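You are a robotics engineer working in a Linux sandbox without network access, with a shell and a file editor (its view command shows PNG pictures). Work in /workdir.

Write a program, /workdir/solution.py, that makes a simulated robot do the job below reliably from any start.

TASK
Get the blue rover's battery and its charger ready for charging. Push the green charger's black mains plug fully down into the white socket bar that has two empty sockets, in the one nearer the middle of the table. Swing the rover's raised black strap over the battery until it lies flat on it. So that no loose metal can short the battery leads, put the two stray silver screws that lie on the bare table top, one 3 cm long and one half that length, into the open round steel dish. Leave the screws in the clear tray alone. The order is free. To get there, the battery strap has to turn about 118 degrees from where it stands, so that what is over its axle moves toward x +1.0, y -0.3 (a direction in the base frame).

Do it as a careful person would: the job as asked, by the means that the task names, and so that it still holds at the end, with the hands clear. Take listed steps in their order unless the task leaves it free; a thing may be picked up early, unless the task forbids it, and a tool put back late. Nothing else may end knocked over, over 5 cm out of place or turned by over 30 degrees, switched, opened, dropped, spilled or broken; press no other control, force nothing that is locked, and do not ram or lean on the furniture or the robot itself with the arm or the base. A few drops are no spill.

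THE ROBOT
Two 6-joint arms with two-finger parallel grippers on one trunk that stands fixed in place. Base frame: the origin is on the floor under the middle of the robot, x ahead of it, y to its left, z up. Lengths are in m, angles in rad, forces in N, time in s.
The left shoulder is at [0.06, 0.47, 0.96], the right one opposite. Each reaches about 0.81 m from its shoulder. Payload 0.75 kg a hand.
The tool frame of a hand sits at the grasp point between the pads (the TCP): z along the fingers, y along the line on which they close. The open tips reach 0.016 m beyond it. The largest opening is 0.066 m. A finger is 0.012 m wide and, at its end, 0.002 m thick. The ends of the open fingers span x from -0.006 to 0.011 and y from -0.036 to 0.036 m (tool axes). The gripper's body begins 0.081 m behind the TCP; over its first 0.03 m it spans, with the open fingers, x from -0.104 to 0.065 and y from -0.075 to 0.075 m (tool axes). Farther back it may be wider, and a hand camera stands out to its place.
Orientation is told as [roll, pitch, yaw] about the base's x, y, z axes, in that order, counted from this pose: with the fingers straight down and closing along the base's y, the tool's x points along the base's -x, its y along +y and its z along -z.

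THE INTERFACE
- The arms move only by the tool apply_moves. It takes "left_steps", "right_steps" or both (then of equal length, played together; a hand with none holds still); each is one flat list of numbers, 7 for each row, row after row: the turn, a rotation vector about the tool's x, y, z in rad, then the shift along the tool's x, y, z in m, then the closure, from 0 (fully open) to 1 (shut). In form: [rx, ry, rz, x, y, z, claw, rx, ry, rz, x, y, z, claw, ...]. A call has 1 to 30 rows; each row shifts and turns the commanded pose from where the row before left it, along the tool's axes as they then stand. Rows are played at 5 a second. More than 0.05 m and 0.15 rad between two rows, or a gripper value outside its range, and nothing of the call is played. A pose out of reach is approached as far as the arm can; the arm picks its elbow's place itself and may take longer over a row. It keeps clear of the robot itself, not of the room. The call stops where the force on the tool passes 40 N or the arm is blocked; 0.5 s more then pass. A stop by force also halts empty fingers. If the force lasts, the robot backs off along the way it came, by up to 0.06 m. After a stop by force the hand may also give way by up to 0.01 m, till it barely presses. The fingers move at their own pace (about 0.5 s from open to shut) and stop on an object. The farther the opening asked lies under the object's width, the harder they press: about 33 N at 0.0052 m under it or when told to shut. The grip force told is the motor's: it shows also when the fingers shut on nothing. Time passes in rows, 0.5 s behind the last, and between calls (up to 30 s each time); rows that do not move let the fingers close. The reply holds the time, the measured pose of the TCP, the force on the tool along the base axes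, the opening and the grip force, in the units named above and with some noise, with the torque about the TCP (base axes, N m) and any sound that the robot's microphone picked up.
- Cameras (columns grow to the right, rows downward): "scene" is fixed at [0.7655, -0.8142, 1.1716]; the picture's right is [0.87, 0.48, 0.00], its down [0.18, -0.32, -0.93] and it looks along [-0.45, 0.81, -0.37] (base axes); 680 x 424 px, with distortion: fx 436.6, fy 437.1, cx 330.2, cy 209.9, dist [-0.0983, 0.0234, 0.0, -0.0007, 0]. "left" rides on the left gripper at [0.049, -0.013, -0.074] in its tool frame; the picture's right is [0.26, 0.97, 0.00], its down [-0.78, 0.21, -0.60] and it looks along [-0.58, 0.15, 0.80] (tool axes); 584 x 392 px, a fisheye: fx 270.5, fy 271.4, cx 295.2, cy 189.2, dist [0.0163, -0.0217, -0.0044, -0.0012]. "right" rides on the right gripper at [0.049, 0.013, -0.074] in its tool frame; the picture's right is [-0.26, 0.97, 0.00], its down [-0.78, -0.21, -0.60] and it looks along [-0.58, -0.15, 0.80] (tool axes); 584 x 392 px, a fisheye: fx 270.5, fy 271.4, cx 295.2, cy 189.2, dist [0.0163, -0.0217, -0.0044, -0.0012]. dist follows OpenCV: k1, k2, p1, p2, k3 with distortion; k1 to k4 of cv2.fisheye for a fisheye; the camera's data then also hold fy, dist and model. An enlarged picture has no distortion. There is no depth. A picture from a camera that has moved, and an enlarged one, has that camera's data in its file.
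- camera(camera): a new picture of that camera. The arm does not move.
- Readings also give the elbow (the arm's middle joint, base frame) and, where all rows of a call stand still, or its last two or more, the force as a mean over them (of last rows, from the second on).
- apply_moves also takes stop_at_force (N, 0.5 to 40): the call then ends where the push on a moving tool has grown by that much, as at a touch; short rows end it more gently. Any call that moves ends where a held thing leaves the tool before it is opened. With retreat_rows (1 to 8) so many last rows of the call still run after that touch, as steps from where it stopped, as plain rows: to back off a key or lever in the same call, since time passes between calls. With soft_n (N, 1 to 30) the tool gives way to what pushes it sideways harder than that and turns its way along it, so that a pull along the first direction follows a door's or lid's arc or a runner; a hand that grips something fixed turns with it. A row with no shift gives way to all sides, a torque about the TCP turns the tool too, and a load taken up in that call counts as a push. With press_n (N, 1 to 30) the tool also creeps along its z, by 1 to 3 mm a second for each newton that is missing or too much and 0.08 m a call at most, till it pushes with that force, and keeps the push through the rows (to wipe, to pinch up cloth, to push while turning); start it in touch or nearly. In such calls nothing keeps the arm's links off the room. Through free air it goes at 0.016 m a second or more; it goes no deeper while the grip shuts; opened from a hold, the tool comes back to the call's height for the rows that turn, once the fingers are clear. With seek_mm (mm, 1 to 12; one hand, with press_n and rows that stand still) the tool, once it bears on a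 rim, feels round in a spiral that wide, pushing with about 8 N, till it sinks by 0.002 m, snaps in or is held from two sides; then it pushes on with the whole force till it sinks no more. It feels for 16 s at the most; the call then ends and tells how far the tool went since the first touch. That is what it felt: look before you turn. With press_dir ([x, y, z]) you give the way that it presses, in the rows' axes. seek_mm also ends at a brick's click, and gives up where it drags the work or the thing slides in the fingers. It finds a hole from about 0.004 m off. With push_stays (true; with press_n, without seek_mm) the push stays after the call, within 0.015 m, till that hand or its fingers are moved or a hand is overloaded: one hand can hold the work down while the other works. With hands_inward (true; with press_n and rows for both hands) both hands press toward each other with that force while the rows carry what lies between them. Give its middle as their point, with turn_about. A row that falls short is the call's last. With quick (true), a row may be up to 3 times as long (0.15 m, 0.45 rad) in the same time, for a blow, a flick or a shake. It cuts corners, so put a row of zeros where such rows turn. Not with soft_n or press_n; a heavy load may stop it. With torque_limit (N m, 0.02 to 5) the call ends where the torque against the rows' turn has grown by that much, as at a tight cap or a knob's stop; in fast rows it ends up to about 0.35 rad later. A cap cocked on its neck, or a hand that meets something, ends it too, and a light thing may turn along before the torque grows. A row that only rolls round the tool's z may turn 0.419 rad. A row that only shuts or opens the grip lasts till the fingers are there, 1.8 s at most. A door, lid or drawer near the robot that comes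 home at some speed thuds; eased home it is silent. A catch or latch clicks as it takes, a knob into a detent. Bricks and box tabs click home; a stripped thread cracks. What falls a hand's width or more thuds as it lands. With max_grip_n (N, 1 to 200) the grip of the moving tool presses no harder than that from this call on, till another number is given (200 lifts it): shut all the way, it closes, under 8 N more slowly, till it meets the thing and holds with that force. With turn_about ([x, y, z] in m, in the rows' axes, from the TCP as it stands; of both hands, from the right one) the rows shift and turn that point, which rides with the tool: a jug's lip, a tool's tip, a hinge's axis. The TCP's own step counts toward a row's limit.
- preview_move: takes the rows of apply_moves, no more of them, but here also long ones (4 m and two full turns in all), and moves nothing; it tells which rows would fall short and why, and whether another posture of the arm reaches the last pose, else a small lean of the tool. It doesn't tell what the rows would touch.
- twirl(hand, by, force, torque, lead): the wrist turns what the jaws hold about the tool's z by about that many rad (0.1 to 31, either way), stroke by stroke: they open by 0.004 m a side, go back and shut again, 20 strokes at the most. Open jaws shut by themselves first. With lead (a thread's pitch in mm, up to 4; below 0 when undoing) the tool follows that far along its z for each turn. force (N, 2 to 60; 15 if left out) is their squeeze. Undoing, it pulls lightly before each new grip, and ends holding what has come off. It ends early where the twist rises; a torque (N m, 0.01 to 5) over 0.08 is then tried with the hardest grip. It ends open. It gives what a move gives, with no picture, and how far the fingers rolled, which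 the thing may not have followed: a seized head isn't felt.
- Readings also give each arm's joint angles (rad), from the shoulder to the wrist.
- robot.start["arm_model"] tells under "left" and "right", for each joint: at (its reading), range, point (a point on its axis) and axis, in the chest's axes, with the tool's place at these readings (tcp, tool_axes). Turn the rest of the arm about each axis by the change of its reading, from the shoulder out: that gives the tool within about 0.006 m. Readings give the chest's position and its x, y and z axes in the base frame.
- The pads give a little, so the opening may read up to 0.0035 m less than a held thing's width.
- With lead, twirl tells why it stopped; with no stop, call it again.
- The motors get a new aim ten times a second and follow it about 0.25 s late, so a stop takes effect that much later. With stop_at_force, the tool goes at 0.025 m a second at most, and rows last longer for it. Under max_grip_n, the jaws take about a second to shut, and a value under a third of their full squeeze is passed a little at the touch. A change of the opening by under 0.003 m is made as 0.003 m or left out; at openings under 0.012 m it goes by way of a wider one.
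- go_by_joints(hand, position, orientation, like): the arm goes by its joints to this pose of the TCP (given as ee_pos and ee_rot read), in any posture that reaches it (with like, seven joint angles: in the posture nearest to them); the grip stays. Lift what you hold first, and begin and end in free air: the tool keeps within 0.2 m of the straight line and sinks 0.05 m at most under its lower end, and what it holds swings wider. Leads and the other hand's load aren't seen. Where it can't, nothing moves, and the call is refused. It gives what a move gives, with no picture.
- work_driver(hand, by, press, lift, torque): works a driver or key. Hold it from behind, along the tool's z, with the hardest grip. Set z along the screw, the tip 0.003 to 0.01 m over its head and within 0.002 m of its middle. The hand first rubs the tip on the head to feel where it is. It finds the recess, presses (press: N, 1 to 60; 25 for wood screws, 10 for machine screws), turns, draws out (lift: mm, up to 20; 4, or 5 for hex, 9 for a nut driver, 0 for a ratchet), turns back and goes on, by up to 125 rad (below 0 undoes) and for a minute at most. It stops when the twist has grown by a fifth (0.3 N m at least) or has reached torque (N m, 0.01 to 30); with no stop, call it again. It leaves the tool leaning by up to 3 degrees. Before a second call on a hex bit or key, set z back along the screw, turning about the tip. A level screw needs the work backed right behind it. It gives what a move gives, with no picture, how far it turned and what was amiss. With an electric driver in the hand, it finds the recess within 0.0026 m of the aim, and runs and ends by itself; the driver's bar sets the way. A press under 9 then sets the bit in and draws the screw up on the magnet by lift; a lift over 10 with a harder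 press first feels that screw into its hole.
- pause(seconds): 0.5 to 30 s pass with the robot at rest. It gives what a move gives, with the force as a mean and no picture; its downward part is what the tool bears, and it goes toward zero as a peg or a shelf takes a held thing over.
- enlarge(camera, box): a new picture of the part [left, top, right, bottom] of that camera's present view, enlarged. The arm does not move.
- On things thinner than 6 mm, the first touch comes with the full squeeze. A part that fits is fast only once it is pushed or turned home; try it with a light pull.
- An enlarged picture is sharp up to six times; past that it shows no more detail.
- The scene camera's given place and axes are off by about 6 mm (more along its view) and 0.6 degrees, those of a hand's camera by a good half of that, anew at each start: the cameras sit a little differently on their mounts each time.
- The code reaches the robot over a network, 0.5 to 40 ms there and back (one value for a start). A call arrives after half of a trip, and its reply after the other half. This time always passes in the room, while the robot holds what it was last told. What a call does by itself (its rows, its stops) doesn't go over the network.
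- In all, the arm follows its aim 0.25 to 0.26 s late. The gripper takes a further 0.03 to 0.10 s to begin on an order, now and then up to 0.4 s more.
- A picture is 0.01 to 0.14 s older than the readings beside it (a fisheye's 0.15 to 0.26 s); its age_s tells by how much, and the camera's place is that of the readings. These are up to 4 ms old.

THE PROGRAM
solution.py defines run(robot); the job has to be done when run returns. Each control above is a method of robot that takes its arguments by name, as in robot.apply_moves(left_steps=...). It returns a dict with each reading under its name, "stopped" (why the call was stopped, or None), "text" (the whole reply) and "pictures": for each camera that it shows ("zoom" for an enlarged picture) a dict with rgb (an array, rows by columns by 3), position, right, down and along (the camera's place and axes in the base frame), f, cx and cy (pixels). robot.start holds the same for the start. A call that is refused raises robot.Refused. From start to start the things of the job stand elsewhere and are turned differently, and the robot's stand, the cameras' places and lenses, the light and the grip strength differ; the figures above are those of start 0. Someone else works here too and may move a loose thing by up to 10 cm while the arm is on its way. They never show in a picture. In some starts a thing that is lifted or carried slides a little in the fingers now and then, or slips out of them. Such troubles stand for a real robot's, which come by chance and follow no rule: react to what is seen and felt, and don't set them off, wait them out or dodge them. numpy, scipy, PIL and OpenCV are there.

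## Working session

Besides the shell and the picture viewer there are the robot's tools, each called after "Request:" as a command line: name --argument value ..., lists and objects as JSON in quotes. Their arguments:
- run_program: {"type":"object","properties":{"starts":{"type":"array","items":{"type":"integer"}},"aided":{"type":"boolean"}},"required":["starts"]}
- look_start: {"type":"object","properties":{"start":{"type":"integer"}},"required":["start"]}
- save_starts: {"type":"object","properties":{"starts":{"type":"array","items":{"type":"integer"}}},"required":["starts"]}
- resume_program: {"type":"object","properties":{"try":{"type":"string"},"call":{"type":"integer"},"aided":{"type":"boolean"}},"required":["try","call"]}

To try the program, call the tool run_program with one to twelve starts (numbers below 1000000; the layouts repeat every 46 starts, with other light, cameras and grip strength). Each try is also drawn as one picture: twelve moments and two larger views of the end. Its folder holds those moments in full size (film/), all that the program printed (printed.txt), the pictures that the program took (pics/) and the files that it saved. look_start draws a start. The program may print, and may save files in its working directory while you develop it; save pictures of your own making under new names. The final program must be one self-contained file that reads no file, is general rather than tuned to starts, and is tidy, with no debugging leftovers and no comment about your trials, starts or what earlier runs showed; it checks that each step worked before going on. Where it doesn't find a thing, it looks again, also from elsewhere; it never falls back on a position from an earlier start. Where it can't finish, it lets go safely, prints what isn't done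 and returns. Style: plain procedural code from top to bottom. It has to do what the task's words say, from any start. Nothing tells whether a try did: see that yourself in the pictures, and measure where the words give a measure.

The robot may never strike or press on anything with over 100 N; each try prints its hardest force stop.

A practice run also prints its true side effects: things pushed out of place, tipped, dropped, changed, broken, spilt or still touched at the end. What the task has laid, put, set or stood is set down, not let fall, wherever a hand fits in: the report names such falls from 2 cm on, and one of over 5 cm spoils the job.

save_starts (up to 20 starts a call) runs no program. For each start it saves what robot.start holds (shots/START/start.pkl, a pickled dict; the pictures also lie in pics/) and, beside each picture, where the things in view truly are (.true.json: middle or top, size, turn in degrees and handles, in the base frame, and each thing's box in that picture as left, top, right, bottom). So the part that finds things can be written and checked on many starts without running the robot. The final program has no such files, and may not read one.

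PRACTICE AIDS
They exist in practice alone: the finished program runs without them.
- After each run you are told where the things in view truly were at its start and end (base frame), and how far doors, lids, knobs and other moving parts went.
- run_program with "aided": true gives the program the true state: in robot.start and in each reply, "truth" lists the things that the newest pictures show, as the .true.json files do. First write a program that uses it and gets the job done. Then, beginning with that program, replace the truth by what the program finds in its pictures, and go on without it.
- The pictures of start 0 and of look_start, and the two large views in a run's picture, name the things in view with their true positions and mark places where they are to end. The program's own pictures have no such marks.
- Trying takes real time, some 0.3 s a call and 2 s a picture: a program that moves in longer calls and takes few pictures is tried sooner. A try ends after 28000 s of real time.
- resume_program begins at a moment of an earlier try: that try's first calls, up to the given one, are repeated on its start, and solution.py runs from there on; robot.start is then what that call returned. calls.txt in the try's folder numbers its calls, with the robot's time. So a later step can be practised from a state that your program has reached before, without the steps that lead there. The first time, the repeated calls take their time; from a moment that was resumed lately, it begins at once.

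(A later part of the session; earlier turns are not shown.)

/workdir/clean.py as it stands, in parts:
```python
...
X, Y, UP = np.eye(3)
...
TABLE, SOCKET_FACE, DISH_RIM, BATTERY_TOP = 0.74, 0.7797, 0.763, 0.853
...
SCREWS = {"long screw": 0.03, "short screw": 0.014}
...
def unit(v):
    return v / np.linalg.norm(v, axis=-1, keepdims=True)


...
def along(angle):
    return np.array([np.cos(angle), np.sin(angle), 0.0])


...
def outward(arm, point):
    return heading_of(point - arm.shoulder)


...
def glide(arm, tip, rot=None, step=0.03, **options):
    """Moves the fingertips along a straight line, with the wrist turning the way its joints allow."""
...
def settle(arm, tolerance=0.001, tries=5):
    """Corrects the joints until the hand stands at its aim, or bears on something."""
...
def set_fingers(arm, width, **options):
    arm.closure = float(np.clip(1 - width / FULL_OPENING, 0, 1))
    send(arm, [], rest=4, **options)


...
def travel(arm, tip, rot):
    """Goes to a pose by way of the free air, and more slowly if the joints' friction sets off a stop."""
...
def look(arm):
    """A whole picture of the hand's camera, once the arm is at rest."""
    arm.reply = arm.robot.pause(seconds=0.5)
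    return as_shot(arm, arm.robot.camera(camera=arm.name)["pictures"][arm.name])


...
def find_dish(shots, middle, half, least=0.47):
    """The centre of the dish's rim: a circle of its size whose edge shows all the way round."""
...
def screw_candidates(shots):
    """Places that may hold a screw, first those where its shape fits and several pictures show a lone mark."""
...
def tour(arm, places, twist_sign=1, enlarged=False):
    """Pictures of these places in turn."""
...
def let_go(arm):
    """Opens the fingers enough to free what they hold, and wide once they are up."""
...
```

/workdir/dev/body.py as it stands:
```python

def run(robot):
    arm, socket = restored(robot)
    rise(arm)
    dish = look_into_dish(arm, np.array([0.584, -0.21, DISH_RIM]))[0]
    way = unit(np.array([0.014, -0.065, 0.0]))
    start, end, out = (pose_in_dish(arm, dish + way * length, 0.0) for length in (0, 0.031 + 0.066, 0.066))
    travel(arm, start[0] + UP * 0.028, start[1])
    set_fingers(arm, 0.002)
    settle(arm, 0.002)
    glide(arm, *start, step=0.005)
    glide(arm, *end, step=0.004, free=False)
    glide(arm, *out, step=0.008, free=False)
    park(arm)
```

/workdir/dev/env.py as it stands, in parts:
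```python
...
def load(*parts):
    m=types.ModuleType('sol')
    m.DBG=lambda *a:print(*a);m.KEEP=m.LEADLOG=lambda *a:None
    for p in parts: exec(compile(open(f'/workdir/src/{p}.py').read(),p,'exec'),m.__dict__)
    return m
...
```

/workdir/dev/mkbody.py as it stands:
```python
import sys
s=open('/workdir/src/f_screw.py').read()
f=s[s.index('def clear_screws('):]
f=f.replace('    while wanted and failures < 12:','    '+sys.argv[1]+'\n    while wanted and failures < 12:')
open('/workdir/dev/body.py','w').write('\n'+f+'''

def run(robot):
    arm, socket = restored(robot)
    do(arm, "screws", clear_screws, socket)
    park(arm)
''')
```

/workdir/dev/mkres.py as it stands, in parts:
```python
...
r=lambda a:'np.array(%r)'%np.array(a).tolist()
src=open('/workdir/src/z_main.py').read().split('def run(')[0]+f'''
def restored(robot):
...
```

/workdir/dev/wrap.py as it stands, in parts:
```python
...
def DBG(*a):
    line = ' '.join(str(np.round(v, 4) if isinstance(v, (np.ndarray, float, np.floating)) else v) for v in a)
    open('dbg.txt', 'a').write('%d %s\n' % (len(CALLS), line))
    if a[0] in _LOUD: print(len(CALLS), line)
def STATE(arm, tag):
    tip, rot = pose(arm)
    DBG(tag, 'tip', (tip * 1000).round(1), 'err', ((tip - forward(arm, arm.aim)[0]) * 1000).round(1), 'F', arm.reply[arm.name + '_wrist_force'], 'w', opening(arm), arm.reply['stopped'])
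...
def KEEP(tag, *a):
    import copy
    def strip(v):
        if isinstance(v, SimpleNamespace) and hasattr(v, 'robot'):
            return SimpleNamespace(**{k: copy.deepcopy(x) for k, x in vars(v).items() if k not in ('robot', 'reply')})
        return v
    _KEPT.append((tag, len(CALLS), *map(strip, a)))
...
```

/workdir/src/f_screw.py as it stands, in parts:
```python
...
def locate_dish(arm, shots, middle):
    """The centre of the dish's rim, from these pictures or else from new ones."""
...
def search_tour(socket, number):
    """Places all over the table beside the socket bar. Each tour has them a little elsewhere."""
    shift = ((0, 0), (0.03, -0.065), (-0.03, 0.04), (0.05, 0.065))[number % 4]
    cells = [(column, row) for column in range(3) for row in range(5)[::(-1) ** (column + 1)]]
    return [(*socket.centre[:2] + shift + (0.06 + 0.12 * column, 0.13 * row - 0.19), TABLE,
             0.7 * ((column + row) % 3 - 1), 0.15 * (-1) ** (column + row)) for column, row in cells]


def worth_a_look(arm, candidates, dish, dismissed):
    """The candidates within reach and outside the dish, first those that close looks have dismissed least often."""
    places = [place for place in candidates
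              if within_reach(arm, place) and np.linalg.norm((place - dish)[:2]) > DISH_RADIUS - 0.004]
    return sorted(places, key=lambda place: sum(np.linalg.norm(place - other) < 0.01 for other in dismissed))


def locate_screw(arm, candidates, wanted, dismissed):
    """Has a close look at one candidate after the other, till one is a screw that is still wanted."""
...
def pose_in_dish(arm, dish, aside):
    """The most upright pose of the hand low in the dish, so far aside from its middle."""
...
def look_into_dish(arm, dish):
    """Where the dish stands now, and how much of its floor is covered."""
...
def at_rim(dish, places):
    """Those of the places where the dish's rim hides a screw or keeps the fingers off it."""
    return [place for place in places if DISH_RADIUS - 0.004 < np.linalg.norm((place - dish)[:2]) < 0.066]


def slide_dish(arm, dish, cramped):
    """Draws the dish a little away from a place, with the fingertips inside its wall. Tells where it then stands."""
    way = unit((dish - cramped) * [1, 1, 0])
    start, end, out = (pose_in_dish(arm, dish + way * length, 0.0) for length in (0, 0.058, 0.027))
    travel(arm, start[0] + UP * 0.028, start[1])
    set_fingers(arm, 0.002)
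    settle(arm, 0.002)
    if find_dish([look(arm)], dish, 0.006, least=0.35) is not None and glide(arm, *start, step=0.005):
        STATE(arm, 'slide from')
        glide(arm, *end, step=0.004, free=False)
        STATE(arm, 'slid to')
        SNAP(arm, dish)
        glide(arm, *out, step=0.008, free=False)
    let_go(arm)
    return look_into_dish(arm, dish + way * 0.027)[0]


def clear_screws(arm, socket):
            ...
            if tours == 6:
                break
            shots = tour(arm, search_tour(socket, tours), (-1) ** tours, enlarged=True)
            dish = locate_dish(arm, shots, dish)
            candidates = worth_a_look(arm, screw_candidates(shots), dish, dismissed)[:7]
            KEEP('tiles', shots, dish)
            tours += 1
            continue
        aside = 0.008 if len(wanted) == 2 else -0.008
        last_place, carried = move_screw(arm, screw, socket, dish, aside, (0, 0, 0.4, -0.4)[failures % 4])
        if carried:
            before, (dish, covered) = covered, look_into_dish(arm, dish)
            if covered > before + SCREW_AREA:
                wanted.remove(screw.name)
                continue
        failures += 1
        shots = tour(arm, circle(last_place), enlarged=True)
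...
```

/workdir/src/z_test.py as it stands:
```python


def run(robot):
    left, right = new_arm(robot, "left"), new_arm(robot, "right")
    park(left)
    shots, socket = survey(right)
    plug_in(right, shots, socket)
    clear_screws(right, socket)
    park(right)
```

```bash
cd /workdir; python3 - <<'E'
p='src/f_screw.py';s=open(p).read()
a=s.index('def slide_dish(');
s=s[:a]+'''def slide_dish(arm, dish, home, cramped):
    """Draws the dish clear of a place, by the inside of its wall, to where it first stood or close by that."""
    apart = (home - cramped) * [1, 1, 0]
    goal = home + unit(apart) * np.clip(0.082 - np.linalg.norm(apart), 0, 0.028)
    DBG('slide', dish, home, cramped, goal)
    if np.linalg.norm(goal - dish) > 0.005:
        start, end, out = (pose_in_dish(arm, place, 0.0) for place in (dish, goal + unit(goal - dish) * 0.034, goal))
        travel(arm, start[0] + UP * 0.028, start[1])
        set_fingers(arm, 0.002)
        settle(arm, 0.002)
        if find_dish([look(arm)], dish, 0.006, least=0.35) is not None and glide(arm, *start, step=0.005):
            STATE(arm, 'slide from')
            glide(arm, *end, step=0.004, free=False)
            STATE(arm, 'slid to')
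            glide(arm, *out, step=0.008, free=False)
        let_go(arm)
    return look_into_dish(arm, goal)


def clear_screws(arm, shots, socket):
    """Searches the table for the screws and moves one after the other, till both show in the dish."""
    wanted, candidates, dismissed = set(SCREWS), [], []
    dish = home = locate_dish(arm, shots, np.array([0.58, -0.24, DISH_RIM]))
    tours = failures = covered = 0
    while wanted and failures < 12:
        screw = locate_screw(arm, candidates, wanted, dismissed)
        if screw is None:
            if tours == 6:
                break
            if tours == 2:
                hidden = at_rim(dish, dismissed + [dish + along(outward(arm, dish)) * 0.055])[0]
                (dish, covered), dismissed = slide_dish(arm, dish, home, hidden), []
            shots = tour(arm, search_tour(socket, tours), (-1) ** tours, enlarged=True)
            dish = locate_dish(arm, shots, dish)
            candidates = worth_a_look(arm, screw_candidates(shots), dish, dismissed)[:7]
            KEEP('tiles', shots, dish)
            tours += 1
            continue
        if at_rim(dish, [screw.centre]):
            dish, covered = slide_dish(arm, dish, home, screw.centre)
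'''+s[s.index('        aside = 0.008 if'):]
open(p,'w').write(s)
p='src/z_main.py';s=open(p).read()
s=s.replace('clear_screws, socket)','clear_screws, shots, socket)')
open(p,'w').write(s)
p='dev/mkbody.py';s=open(p).read()
s=s.replace("f=f.replace('    while","f=f.replace('dish = home = locate_dish(arm, shots, np.array([0.58, -0.24, DISH_RIM]))','pass')\nf=f.replace('    while").replace('clear_screws, socket','clear_screws, [], socket')
open(p,'w').write(s)
E
sed -i 's/clear_screws(right, socket)/clear_screws(right, shots, socket)/' src/z_test.py
sed -n '/^def clear_screws/,$p' src/f_screw.py
cat > dev/t51.py <<'E'
import pickle,glob,sys,numpy as np
import importlib.util
sp=importlib.util.spec_from_file_location('s','/workdir/clean.py');S=importlib.util.module_from_spec(sp);sp.loader.exec_module(S)
for d in sorted(glob.glob('runs/0[234][0-9]_*'))[-60:]:
    try: st,log,truth,kept,lead=pickle.load(open(d+'/calls.pkl','rb'))
    except Exception as e: continue
    t=[k for k in kept if k[0]=='tour']; u=[k for k in kept if k[0]=='tiles']
    if not t or not u: continue
    r=S.find_dish(t[0][2],np.array([0.58,-0.24,S.DISH_RIM]),0.21)
    print(d[5:],None if r is None else ((r-u[0][3])[:2]*1000).round(0),end='; ')
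E
python3 dev/strip.py; python3 dev/t51.py
```

```text
def clear_screws(arm, shots, socket):
    """Searches the table for the screws and moves one after the other, till both show in the dish."""
    wanted, candidates, dismissed = set(SCREWS), [], []
    dish = home = locate_dish(arm, shots, np.array([0.58, -0.24, DISH_RIM]))
    tours = failures = covered = 0
    while wanted and failures < 12:
        screw = locate_screw(arm, candidates, wanted, dismissed)
        if screw is None:
            if tours == 6:
                break
            if tours == 2:
                hidden = at_rim(dish, dismissed + [dish + along(outward(arm, dish)) * 0.055])[0]
                (dish, covered), dismissed = slide_dish(arm, dish, home, hidden), []
            shots = tour(arm, search_tour(socket, tours), (-1) ** tours, enlarged=True)
            dish = locate_dish(arm, shots, dish)
            candidates = worth_a_look(arm, screw_candidates(shots), dish, dismissed)[:7]
            KEEP('tiles', shots, dish)
            tours += 1
            continue
        if at_rim(dish, [screw.centre]):
            dish, covered = slide_dish(arm, dish, home, screw.centre)
        aside = 0.008 if len(wanted) == 2 else -0.008
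        last_place, carried = move_screw(arm, screw, socket, dish, aside, (0, 0, 0.4, -0.4)[failures % 4])
        if carried:
            before, (dish, covered) = covered, look_into_dish(arm, dish)
            if covered > before + SCREW_AREA:
                wanted.remove(screw.name)
                continue
        failures += 1
        shots = tour(arm, circle(last_place), enlarged=True)
        nearby = worth_a_look(arm, screw_candidates(shots), dish, dismissed)[:4] + [screw.centre]
        candidates = sorted(nearby, key=lambda place: np.linalg.norm(place - last_place)) + candidates
    if wanted:
        raise Trouble(" and ".join(f"the {name}" for name in sorted(wanted)) + " did not show in the dish")
unused: set() lines 1508 longest 119
030_start0 [-1.  0.]; 030_start24 [-1. -1.]; 030_start29 [-1.  1.]; 030_start37 [-1.  0.]; 030_start39 [-1. -1.]; 033_start29 [-1.  0.]; 033_start37 [-1.  0.]; 033_start39 [-1.  0.]; 035_start43 [1. 0.]; 035_start44 [-1. -1.]; 038_start28 [-1.  1.]; 038_start43 [0. 0.]; 038_start44 [-1.  0.]; 038_start89 [-1.  0.]; 045_start56 [-1.  0.]; 
```

```bash
cd /workdir; python3 dev/mkbody.py 'wanted = {"long screw"}; tours = 2; home = np.array([0.598, -0.275, DISH_RIM]); candidates = [np.array([0.6356, -0.1932, 0.742])]; dish, covered = look_into_dish(arm, np.array([0.585, -0.21, DISH_RIM]))' && python3 dev/mkres.py 045_start56 dev/body.py
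```

```text
(no output)
```

Request:
resume_program --try "044_start56" --call 295 --aided true

```text
start 56: the program ran to its end; ended at 674 s after 132 calls; force stops 0; side effects: none; picture: runs/050_start56/film.png
truly, at the start (base frame, m): battery charger plug middle [0.492, -0.203, 0.761], turned -101.0 degrees; socket middle [0.352, -0.31, 0.768], turned 90.0 degrees; battery strap middle [0.472, 0.259, 0.88], turned to 120.0 degrees (shut -3.0, open 170.0); long screw middle [0.625, -0.167, 0.742], turned 100.0 degrees; steel parts dish middle [0.59, -0.25, 0.752], turned 90.0 degrees; short screw middle [0.52, -0.281, 0.742], turned -124.0 degrees; start button middle [0.407, -0.038, 0.788], slid to -0.0 (shut 0.0, open 0.002); balance wire middle [0.45, 0.121, 0.798]; balance wire middle [0.453, 0.119, 0.799]; balance board middle [0.34, 0.055, 0.744], turned 90.0 degrees; balance wire middle [0.456, 0.118, 0.798]; balance board lead middle [0.344, 0.011, 0.746]; balance wire middle [0.458, 0.118, 0.798]; charger mode switch middle [0.407, -0.08, 0.789], slid to 0.0 (shut 0.0, open 0.01); motor nut middle [0.417, 0.236, 0.827], turned 75.0 degrees; charge current dial middle [0.408, -0.121, 0.793], turned to 0.0 degrees (shut 0.0, open 180.0)
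truly, at the end (base frame, m): battery charger plug middle [0.352, -0.31, 0.781], turned 90.0 degrees; socket middle [0.352, -0.31, 0.768], turned 90.0 degrees; battery strap middle [0.519, 0.246, 0.852], turned to -0.4 degrees (shut -3.0, open 170.0); long screw middle [0.597, -0.257, 0.749], turned 22.0 degrees; steel parts dish middle [0.589, -0.249, 0.752], turned 96.0 degrees; short screw middle [0.578, -0.248, 0.749], turned -148.0 degrees; slotted wall panel middle [0.407, 0.332, 0.849], turned 76.0 degrees; drive wheel middle [0.394, 0.256, 0.778], turned to 0.0 degrees (shut 0.0, open 360.0); rover battery middle [0.517, 0.267, 0.839], turned 76.0 degrees; battery charger cord middle [0.417, -0.247, 0.775]; rover chassis middle [0.56, 0.397, 0.805], turned 76.0 degrees; organiser lid middle [0.525, 0.623, 0.818], turned to 91.0 degrees (shut 0.0, open 92.0); controller module middle [0.594, 0.338, 0.849], turned 76.0 degrees; terminal block middle [0.462, 0.619, 0.75], turned 1.0 degrees; timber stand middle [0.524, 0.281, 0.776], turned 76.0 degrees; kitchen scale middle [0.57, -0.455, 0.749], turned 90.0 degrees
truly, parts that move: battery strap turns from -3 (shut) to 170 (open) degrees: 120 at the start, -0.4 to 120 on the way, -0.4 at the end; start button slides from 0 (shut) to 2 (open) mm: -0 at the start, -0 to -0 on the way, -0 at the end; charger mode switch slides from 0 (shut) to 10 (open) mm: 0 at the start, 0 to 0 on the way, 0 at the end; charge current dial turns from 0 (shut) to 180 (open) degrees: 0 at the start, 0 to 0 on the way, 0 at the end; main switch slides from 0 (shut) to 10 (open) mm: 0 at the start, 0 to 0 on the way, 0 at the end; kitchen scale tare button slides from 0 (shut) to 2 (open) mm: -0 at the start, -0 to -0 on the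 way, -0 at the end; drive wheel turns from 0 (shut) to 360 (open) degrees: 0 at the start, 0 to 0 on the way, 0 at the end; organiser lid turns from 0 (shut) to 92 (open) degrees: 91 at the start, 91 to 91 on the way, 91 at the end
```

```bash
cd /workdir; cat > dev/t52.py <<'E'
import pickle,glob,sys,numpy as np
for d in sorted(glob.glob('runs/0[345][0-9]_*')):
    try: st,log,truth,kept,lead=pickle.load(open(d+'/calls.pkl','rb'))
    except Exception as e: continue
    seq=[]
    for i,(nm,k,r) in enumerate([(0,0,st)]+log):
        for t in r.get('truth',[]) or []:
            if t['name']=='battery charger':
                v=(*t['centre'][:2],t['yaw'])
                if not seq or seq[-1][1]!=v: seq.append((i,v))
    if len(seq)>1 or d[5:8]>='045': print(d[5:],seq[:1],seq[1:2],seq[-1:])
E
python3 dev/t52.py
```

```text
030_start29 [(55, (0.385, -0.035, 90.0))] [(131, (0.376, -0.041, 82.0))] [(133, (0.384, -0.044, 89.0))]
031_start39 [(0, (0.384, -0.093, 87.0))] [(78, (0.384, -0.093, 88.0))] [(641, (0.386, -0.114, 86.0))]
032_start39 [(0, (0.384, -0.093, 87.0))] [(78, (0.384, -0.093, 88.0))] [(86, (0.384, -0.093, 87.0))]
033_start29 [(55, (0.385, -0.035, 90.0))] [(126, (0.376, -0.041, 82.0))] [(136, (0.377, -0.041, 83.0))]
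033_start39 [(56, (0.385, -0.085, 90.0))] [(122, (0.372, -0.091, 78.0))] [(122, (0.372, -0.091, 78.0))]
045_start56 [(54, (0.385, -0.085, 90.0))] [(215, (0.389, -0.084, 94.0))] [(215, (0.389, -0.084, 94.0))]
046_start56 [(4, (0.391, -0.093, 92.0))] [] [(4, (0.391, -0.093, 92.0))]
047_start43 [] [] []
048_start56 [(5, (0.391, -0.093, 92.0))] [] [(5, (0.391, -0.093, 92.0))]
049_start56 [(4, (0.391, -0.093, 92.0))] [] [(4, (0.391, -0.093, 92.0))]
050_start56 [(4, (0.391, -0.093, 92.0))] [] [(4, (0.391, -0.093, 92.0))]
```

```bash
cd /workdir && python3 dev/strip.py && cp clean.py solution.py && cp clean.py dev/clean_v4.py && md5sum solution.py && wc -l solution.py && python3 -c "import ast;ast.parse(open('solution.py').read())" && sed -n 1,330p solution.py
```

```text
unused: set() lines 1508 longest 119
ba44a07e4071c2271f4bf5292dfc17f6  solution.py
1508 solution.py
"""Plugs the charger in, clears two stray screws into the dish and folds the battery strap down.

Each arm first calibrates itself from its own camera. From then on all poses are true poses in the
base frame. A hand's pose is (tip, rot), where tip lies midway between the ends of the fingers.
"""
from itertools import product
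from types import SimpleNamespace

import cv2
import numpy as np
from scipy import ndimage
from scipy.optimize import least_squares
from scipy.spatial.transform import Rotation

# The robot.
UPPER_ARM, FOREARM, WRIST_TO_TIP, TCP_TO_TIP = 0.3059, 0.3, 0.2158, 0.016
ELBOW_KINK = 0.1959
FULL_OPENING = 0.066
FINGER_CORNER = np.array([0.0078, 0.0334, 0.0003])
PAD_MIDDLE = np.array([0.0025, 0.0, 0.0])
FINGERS_DOWN = np.diag([-1.0, 1.0, -1.0])
TOOL_ON_WRIST = np.array([[0.0, 0.0, 1.0], [0.0, 1.0, 0.0], [-1.0, 0.0, 0.0]])
X, Y, UP = np.eye(3)
CLEAR_HEIGHT, FARTHEST = 0.835, 0.76
UPRIGHT, LOOKING_BACK = -0.15, -0.5

# The things: heights over the floor and sizes.
TABLE, SOCKET_FACE, DISH_RIM, BATTERY_TOP = 0.74, 0.7797, 0.763, 0.853
PIN_SPACING, PIN_LENGTH = 0.019, 0.019
PLUG_HALF, PLUG_ROUNDING = np.array([0.0177, 0.0197, 0.0118]), 0.0054
SOCKET_BAR_HALF = np.array([0.18, 0.043])
DISH_RADIUS, DISH_FLOOR = 0.0445, 0.7467
SCREWS = {"long screw": 0.03, "short screw": 0.014}
SCREW_OPENING, SCREW_AREA = 0.013, 45e-6
LABEL_WHITE, LABEL_GREEN, LABEL_WIDTH = 0.08, 0.06, 0.042
HINGE_ALONG, HINGE_ACROSS = -0.01, -0.0246


class Trouble(Exception):
    """A step did not work."""


# ---------------------------------------------------------------- geometry

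def turn(vector):
    return Rotation.from_rotvec(vector).as_matrix()


def turn_vector(matrix):
    return Rotation.from_matrix(matrix).as_rotvec()


def unit(v):
    return v / np.linalg.norm(v, axis=-1, keepdims=True)


def heading_of(v):
    return np.arctan2(v[1], v[0])


def along(angle):
    return np.array([np.cos(angle), np.sin(angle), 0.0])


def wrapped(angle, period=2 * np.pi):
    return (angle + period / 2) % period - period / 2


def forward(arm, q):
    """The hand's pose at six joint angles."""
    base = turn(UP * arm.side * q[0])
    upper = base @ turn(Y * (q[1] + ELBOW_KINK - np.pi / 2))
    fore = base @ turn(Y * (q[1] + q[2] - np.pi / 2))
    wrist = Rotation.from_euler("XYX", [arm.side * q[3], q[4], arm.side * q[5]]).as_matrix()
    rot = fore @ wrist @ TOOL_ON_WRIST
    return arm.shoulder + upper[:, 0] * UPPER_ARM + fore[:, 0] * FOREARM + rot[:, 2] * WRIST_TO_TIP, rot


def inverse(arm, tip, rot):
    """The joint angles for a pose; a stretched arm where the pose is too far off."""
    wrist = tip - rot[:, 2] * WRIST_TO_TIP - arm.shoulder
    span = min(np.linalg.norm(wrist), UPPER_ARM + FOREARM - 1e-6)
    bend = np.arccos((span ** 2 - UPPER_ARM ** 2 - FOREARM ** 2) / (2 * UPPER_ARM * FOREARM))
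    rise = np.arcsin(unit(wrist)[2]) + np.arctan2(FOREARM * np.sin(bend), UPPER_ARM + FOREARM * np.cos(bend))
    shoulder, elbow = np.pi / 2 - ELBOW_KINK - rise, bend + ELBOW_KINK
    fore = turn(UP * heading_of(wrist)) @ turn(Y * (shoulder + elbow - np.pi / 2))
    roll, pitch, twist = Rotation.from_matrix(fore.T @ rot @ TOOL_ON_WRIST.T).as_euler("XYX")
    return np.array([arm.side * heading_of(wrist), shoulder, elbow, arm.side * roll, pitch, arm.side * twist])


def reachable(arm, tip, rot):
    """True if the pose keeps clear of the joints' ends and of the stretched arm and wrist."""
    q = inverse(arm, tip, rot) - arm.offset
    return q[1] < 1.17 and 0.72 < q[2] < 2.7 and abs(q[3]) < 1.3 and 0.2 < q[4] < 2.05 and abs(q[5]) < 2.8


def outward(arm, point):
    return heading_of(point - arm.shoulder)


def leaning(arm, point, yaw, lean=0.0, sideways=0.0):
    """Fingers down at this yaw, then leant so that they point away from the shoulder."""
    out = outward(arm, point)
    return turn(along(out) * sideways) @ turn(along(out - np.pi / 2) * lean) @ turn(UP * yaw) @ FINGERS_DOWN


# ---------------------------------------------------------------- moving

def new_arm(robot, name):
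    side = 1 if name == "right" else -1
    start = robot.start
    arm = SimpleNamespace(robot=robot, name=name, side=side, reply=start, closure=0.0, offset=np.zeros(6),
                          heading=np.ones(6), extra_lead=np.zeros((2, 6)), in_step=False, heard="")
    arm.shoulder = np.array(start["arm_model"][name]["point"][1]) + start["chest position"]
    tip, rot = arm.sent = read_pose(arm)
    picture = start["pictures"][name]
    arm.mount = rot.T @ (picture["position"] - tip), rot.T @ picture_axes(picture)
    arm.aim = joints(arm)
    return arm


def read_pose(arm):
    """The hand's pose as the motors tell it."""
    rot = Rotation.from_euler("xyz", arm.reply[arm.name + "_ee_rot"]).as_matrix() @ FINGERS_DOWN
    return arm.reply[arm.name + "_ee_pos"] + rot[:, 2] * TCP_TO_TIP, rot


def joints(arm):
    return inverse(arm, *read_pose(arm)) + arm.offset


def pose(arm):
    return forward(arm, joints(arm))


def opening(arm):
    return arm.reply[arm.name + "_grip_width"]


def bears(arm):
    """True if something pushes the hand up harder than the joints' friction can make it seem."""
    return arm.reply[arm.name + "_wrist_force"][2] > 15


def sag_and_friction(arm, q):
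    """How far each joint's command has to run ahead against its sag, and against its friction."""
    reach = np.linalg.norm((forward(arm, q)[0] - arm.shoulder)[:2]) - 0.38
    return (np.array([0, -0.0095 - 0.04 * reach, 0.002 + 0.02 * reach, 0, 0, 0]),
            np.array([0.003, 0.018 + 0.022 * reach, 0.008, 0.004, 0.004, 0.004]))


def lead(arm, q):
    sag, friction = sag_and_friction(arm, q)
    return sag + arm.heading * friction + np.where(arm.heading > 0, *arm.extra_lead)


def send(arm, poses, rest=0, **options):
    """Commands these poses in turn, then some rows of rest. False if the robot stopped on the way."""
    rows = []
    for tip, rot in poses:
        last_tip, last_rot = arm.sent
        shift = tip - last_tip - (rot - last_rot)[:, 2] * TCP_TO_TIP
        twist = turn_vector(last_rot.T @ rot)
        count = int(max(np.linalg.norm(shift) / 0.048, np.linalg.norm(twist) / 0.145)) + 1
        for k in range(count):
            rows.append([*twist / count, *(last_rot @ turn(twist * k / count)).T @ shift / count, arm.closure])
        arm.sent = tip, rot
    rows += [[0.0] * 6 + [arm.closure]] * rest
    for first in range(0, len(rows), 30):
        steps = [float(value) for row in rows[first:first + 30] for value in row]
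        arm.reply = arm.robot.apply_moves(**{arm.name + "_steps": steps}, **options)
        arm.heard += "".join(arm.reply["text"].partition("heard:")[2].splitlines()[:1])
        if arm.reply["stopped"] or "out of reach" in arm.reply["text"]:
            arm.aim, arm.in_step = joints(arm), False
            arm.sent = forward(arm, arm.aim - arm.offset + sag_and_friction(arm, arm.aim)[0])
            return False
    return True


def follow(arm, path, free=True, **options):
    """Leads the joints along a path. In free air it also learns how far they trail."""
    poses, driven = [], np.zeros(6)
    for q in path:
        step = q - arm.aim
        heading = np.where(np.abs(step) > 2e-4, np.sign(step), arm.heading)
        driven = np.where(heading == arm.heading, driven, 0) + np.abs(step)
        arm.heading, arm.aim = heading, q
        poses.append(forward(arm, q - arm.offset + lead(arm, q)))
    done = send(arm, poses, **options)
    if done and free and arm.in_step and not bears(arm):
        short = np.clip(arm.aim - joints(arm), -0.01, 0.01) * (driven > 0) * 0.7
        arm.extra_lead[(arm.heading < 0).astype(int), np.arange(6)] += short
        arm.extra_lead = np.clip(arm.extra_lead, -0.03, 0.03)
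    return done


def eased(steps):
    """Fractions of a way of so many steps, with a slower start and end."""
    t = np.linspace(0, 1, int(steps * 1.25) + 2)[1:]
    return t - 0.4 * np.sin(2 * np.pi * t) / (2 * np.pi)


def glide(arm, tip, rot=None, step=0.03, **options):
    """Moves the fingertips along a straight line, with the wrist turning the way its joints allow."""
    start_tip, start_rot = forward(arm, arm.aim)
    rot = start_rot if rot is None else rot
    start, goal = arm.aim, inverse(arm, tip, rot)
    path = []
    for t in eased(max(np.linalg.norm(tip - start_tip) / step, np.abs(goal - start)[3:].max() / (4 * step))):
        between = forward(arm, start + (goal - start) * t)[1]
        path.append(inverse(arm, start_tip + (tip - start_tip) * t, between))
    return follow(arm, path, **options)


def swing(arm, tip, rot, step=0.035):
    """Moves joint by joint, without letting the fingertips sink below both ends of the way."""
    start, goal = arm.aim, inverse(arm, tip, rot)
    start_tip = forward(arm, start)[0]
    path = []
    for t in eased(max(np.linalg.norm(tip - start_tip), 0.32 * np.abs(goal - start).max()) / step):
        between, turned = forward(arm, start + (goal - start) * t)
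        path.append(inverse(arm, between + UP * max(min(tip[2], start_tip[2]) - between[2], 0), turned))
    return follow(arm, path)


def settle(arm, tolerance=0.001, tries=5):
    """Corrects the joints until the hand stands at its aim, or bears on something."""
    goal = arm.aim
    for _ in range(tries):
        now, miss = joints(arm), np.linalg.norm(pose(arm)[0] - forward(arm, goal)[0])
        if bears(arm) or miss < tolerance and np.abs(goal - now).max() < 0.01:
            break
        arm.aim = np.where(np.abs(goal - now) > 0.0012, now, goal)
        if not follow(arm, [goal], rest=1):
            return
    arm.aim = goal


def set_fingers(arm, width, **options):
    arm.closure = float(np.clip(1 - width / FULL_OPENING, 0, 1))
    send(arm, [], rest=4, **options)


def get_in_step(arm, tip, rot):
    """Goes to a pose by an absolute move in free air, after which the commanded pose is known again."""
    q = inverse(arm, tip, rot)
    tip, rot = arm.sent = forward(arm, q - arm.offset + sag_and_friction(arm, q)[0])
    angles = Rotation.from_matrix(rot @ FINGERS_DOWN).as_euler("xyz")
    arm.reply = arm.robot.go_by_joints(hand=arm.name, position=(tip - rot[:, 2] * TCP_TO_TIP).tolist(),
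                                       orientation=angles.tolist(), like=np.insert(q - arm.offset, 2, 0).tolist())
    arm.aim, arm.in_step = joints(arm), not arm.reply["stopped"]


def hop(arm, tip, rot, step):
    """Swings to a pose in free air, and goes on once if it is stopped.

    On a stretched arm the friction of shoulder and elbow reads as a hard push while they turn opposite ways.
    So the second go leads up and over, with both turning the same way.
    """
    if swing(arm, tip, rot, step):
        return True
    top = arm.aim.copy()
    top[1:3] += np.clip(inverse(arm, tip, rot) - arm.aim, -0.15, 0)[1:3] - 0.02
    get_in_step(arm, *forward(arm, top))
    return swing(arm, tip, rot, step)


def way_back(rot):
    """The direction in which the hand draws back from its work, scaled to rise by one."""
    return (UP - rot[:, 2]) / (1 - rot[2, 2])


def rise(arm):
    """Draws the hand back into the free air over the bench's things."""
    for _ in range(3):
        tip, rot = forward(arm, arm.aim)
        if tip[2] > CLEAR_HEIGHT - 0.01 or glide(arm, tip + way_back(rot) * (CLEAR_HEIGHT - tip[2]), step=0.012):
            break
    if not arm.in_step:
        tip, rot = pose(arm)
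        get_in_step(arm, tip + way_back(rot) * 0.01, rot)


def travel(arm, tip, rot):
    """Goes to a pose by way of the free air, and more slowly if the joints' friction sets off a stop."""
    above = tip + way_back(rot) * max(CLEAR_HEIGHT - tip[2], 0)
    for step in (0.035, 0.018, 0.01):
        rise(arm)
        if hop(arm, above, rot, step) and (tip[2] >= above[2] or glide(arm, tip, rot, step=step / 3)):
            return
    raise Trouble("the arm was stopped on its way")


def carry(arm, move, tip, rot, step, holds):
    """Takes the held thing to a pose in free air, and makes sure that both got there."""
    arrived = move(arm, tip, rot, step) or any(hop(arm, tip, rot, step) for _ in range(3))
    if not holds(arm):
        raise Trouble("it slipped from the fingers")
    if not arrived:
        raise Trouble("the arm was stopped on its way")


def finger_overlap(tip, rot, width, points):
    """How deep the points reach into the wedge of the fingers at this opening."""
    x, y, z = ((points - tip) @ rot - PAD_MIDDLE).T
    return max(np.min([0.008 - 0.3 * z - np.abs(x), width / 2 + 0.004 - 0.45 * z - np.abs(y), -z], axis=0).max(), 0)


# ---------------------------------------------------------------- looking

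def picture_axes(picture):
    return Rotation.from_matrix(np.transpose([picture["right"], picture["down"], picture["along"]])).as_matrix()


def place_camera(arm, shot):
    """Gives a shot the camera's place and axes, from the joint readings that it was taken at."""
    shot.hand = tip, rot = forward(arm, shot.readings + arm.offset)
    shot.eye, shot.axes = tip + rot @ arm.mount[0], rot @ arm.mount[1]
    return shot


def as_shot(arm, picture):
    shot = SimpleNamespace(rgb=picture["rgb"], focal=np.array([picture["f"], picture.get("fy", picture["f"])]),
                           centre=np.array([picture["cx"], picture["cy"]]), dist=picture.get("dist"),
                           readings=inverse(arm, *read_pose(arm)), opening=opening(arm))
    return place_camera(arm, shot)


def look(arm):
    """A whole picture of the hand's camera, once the arm is at rest."""
```

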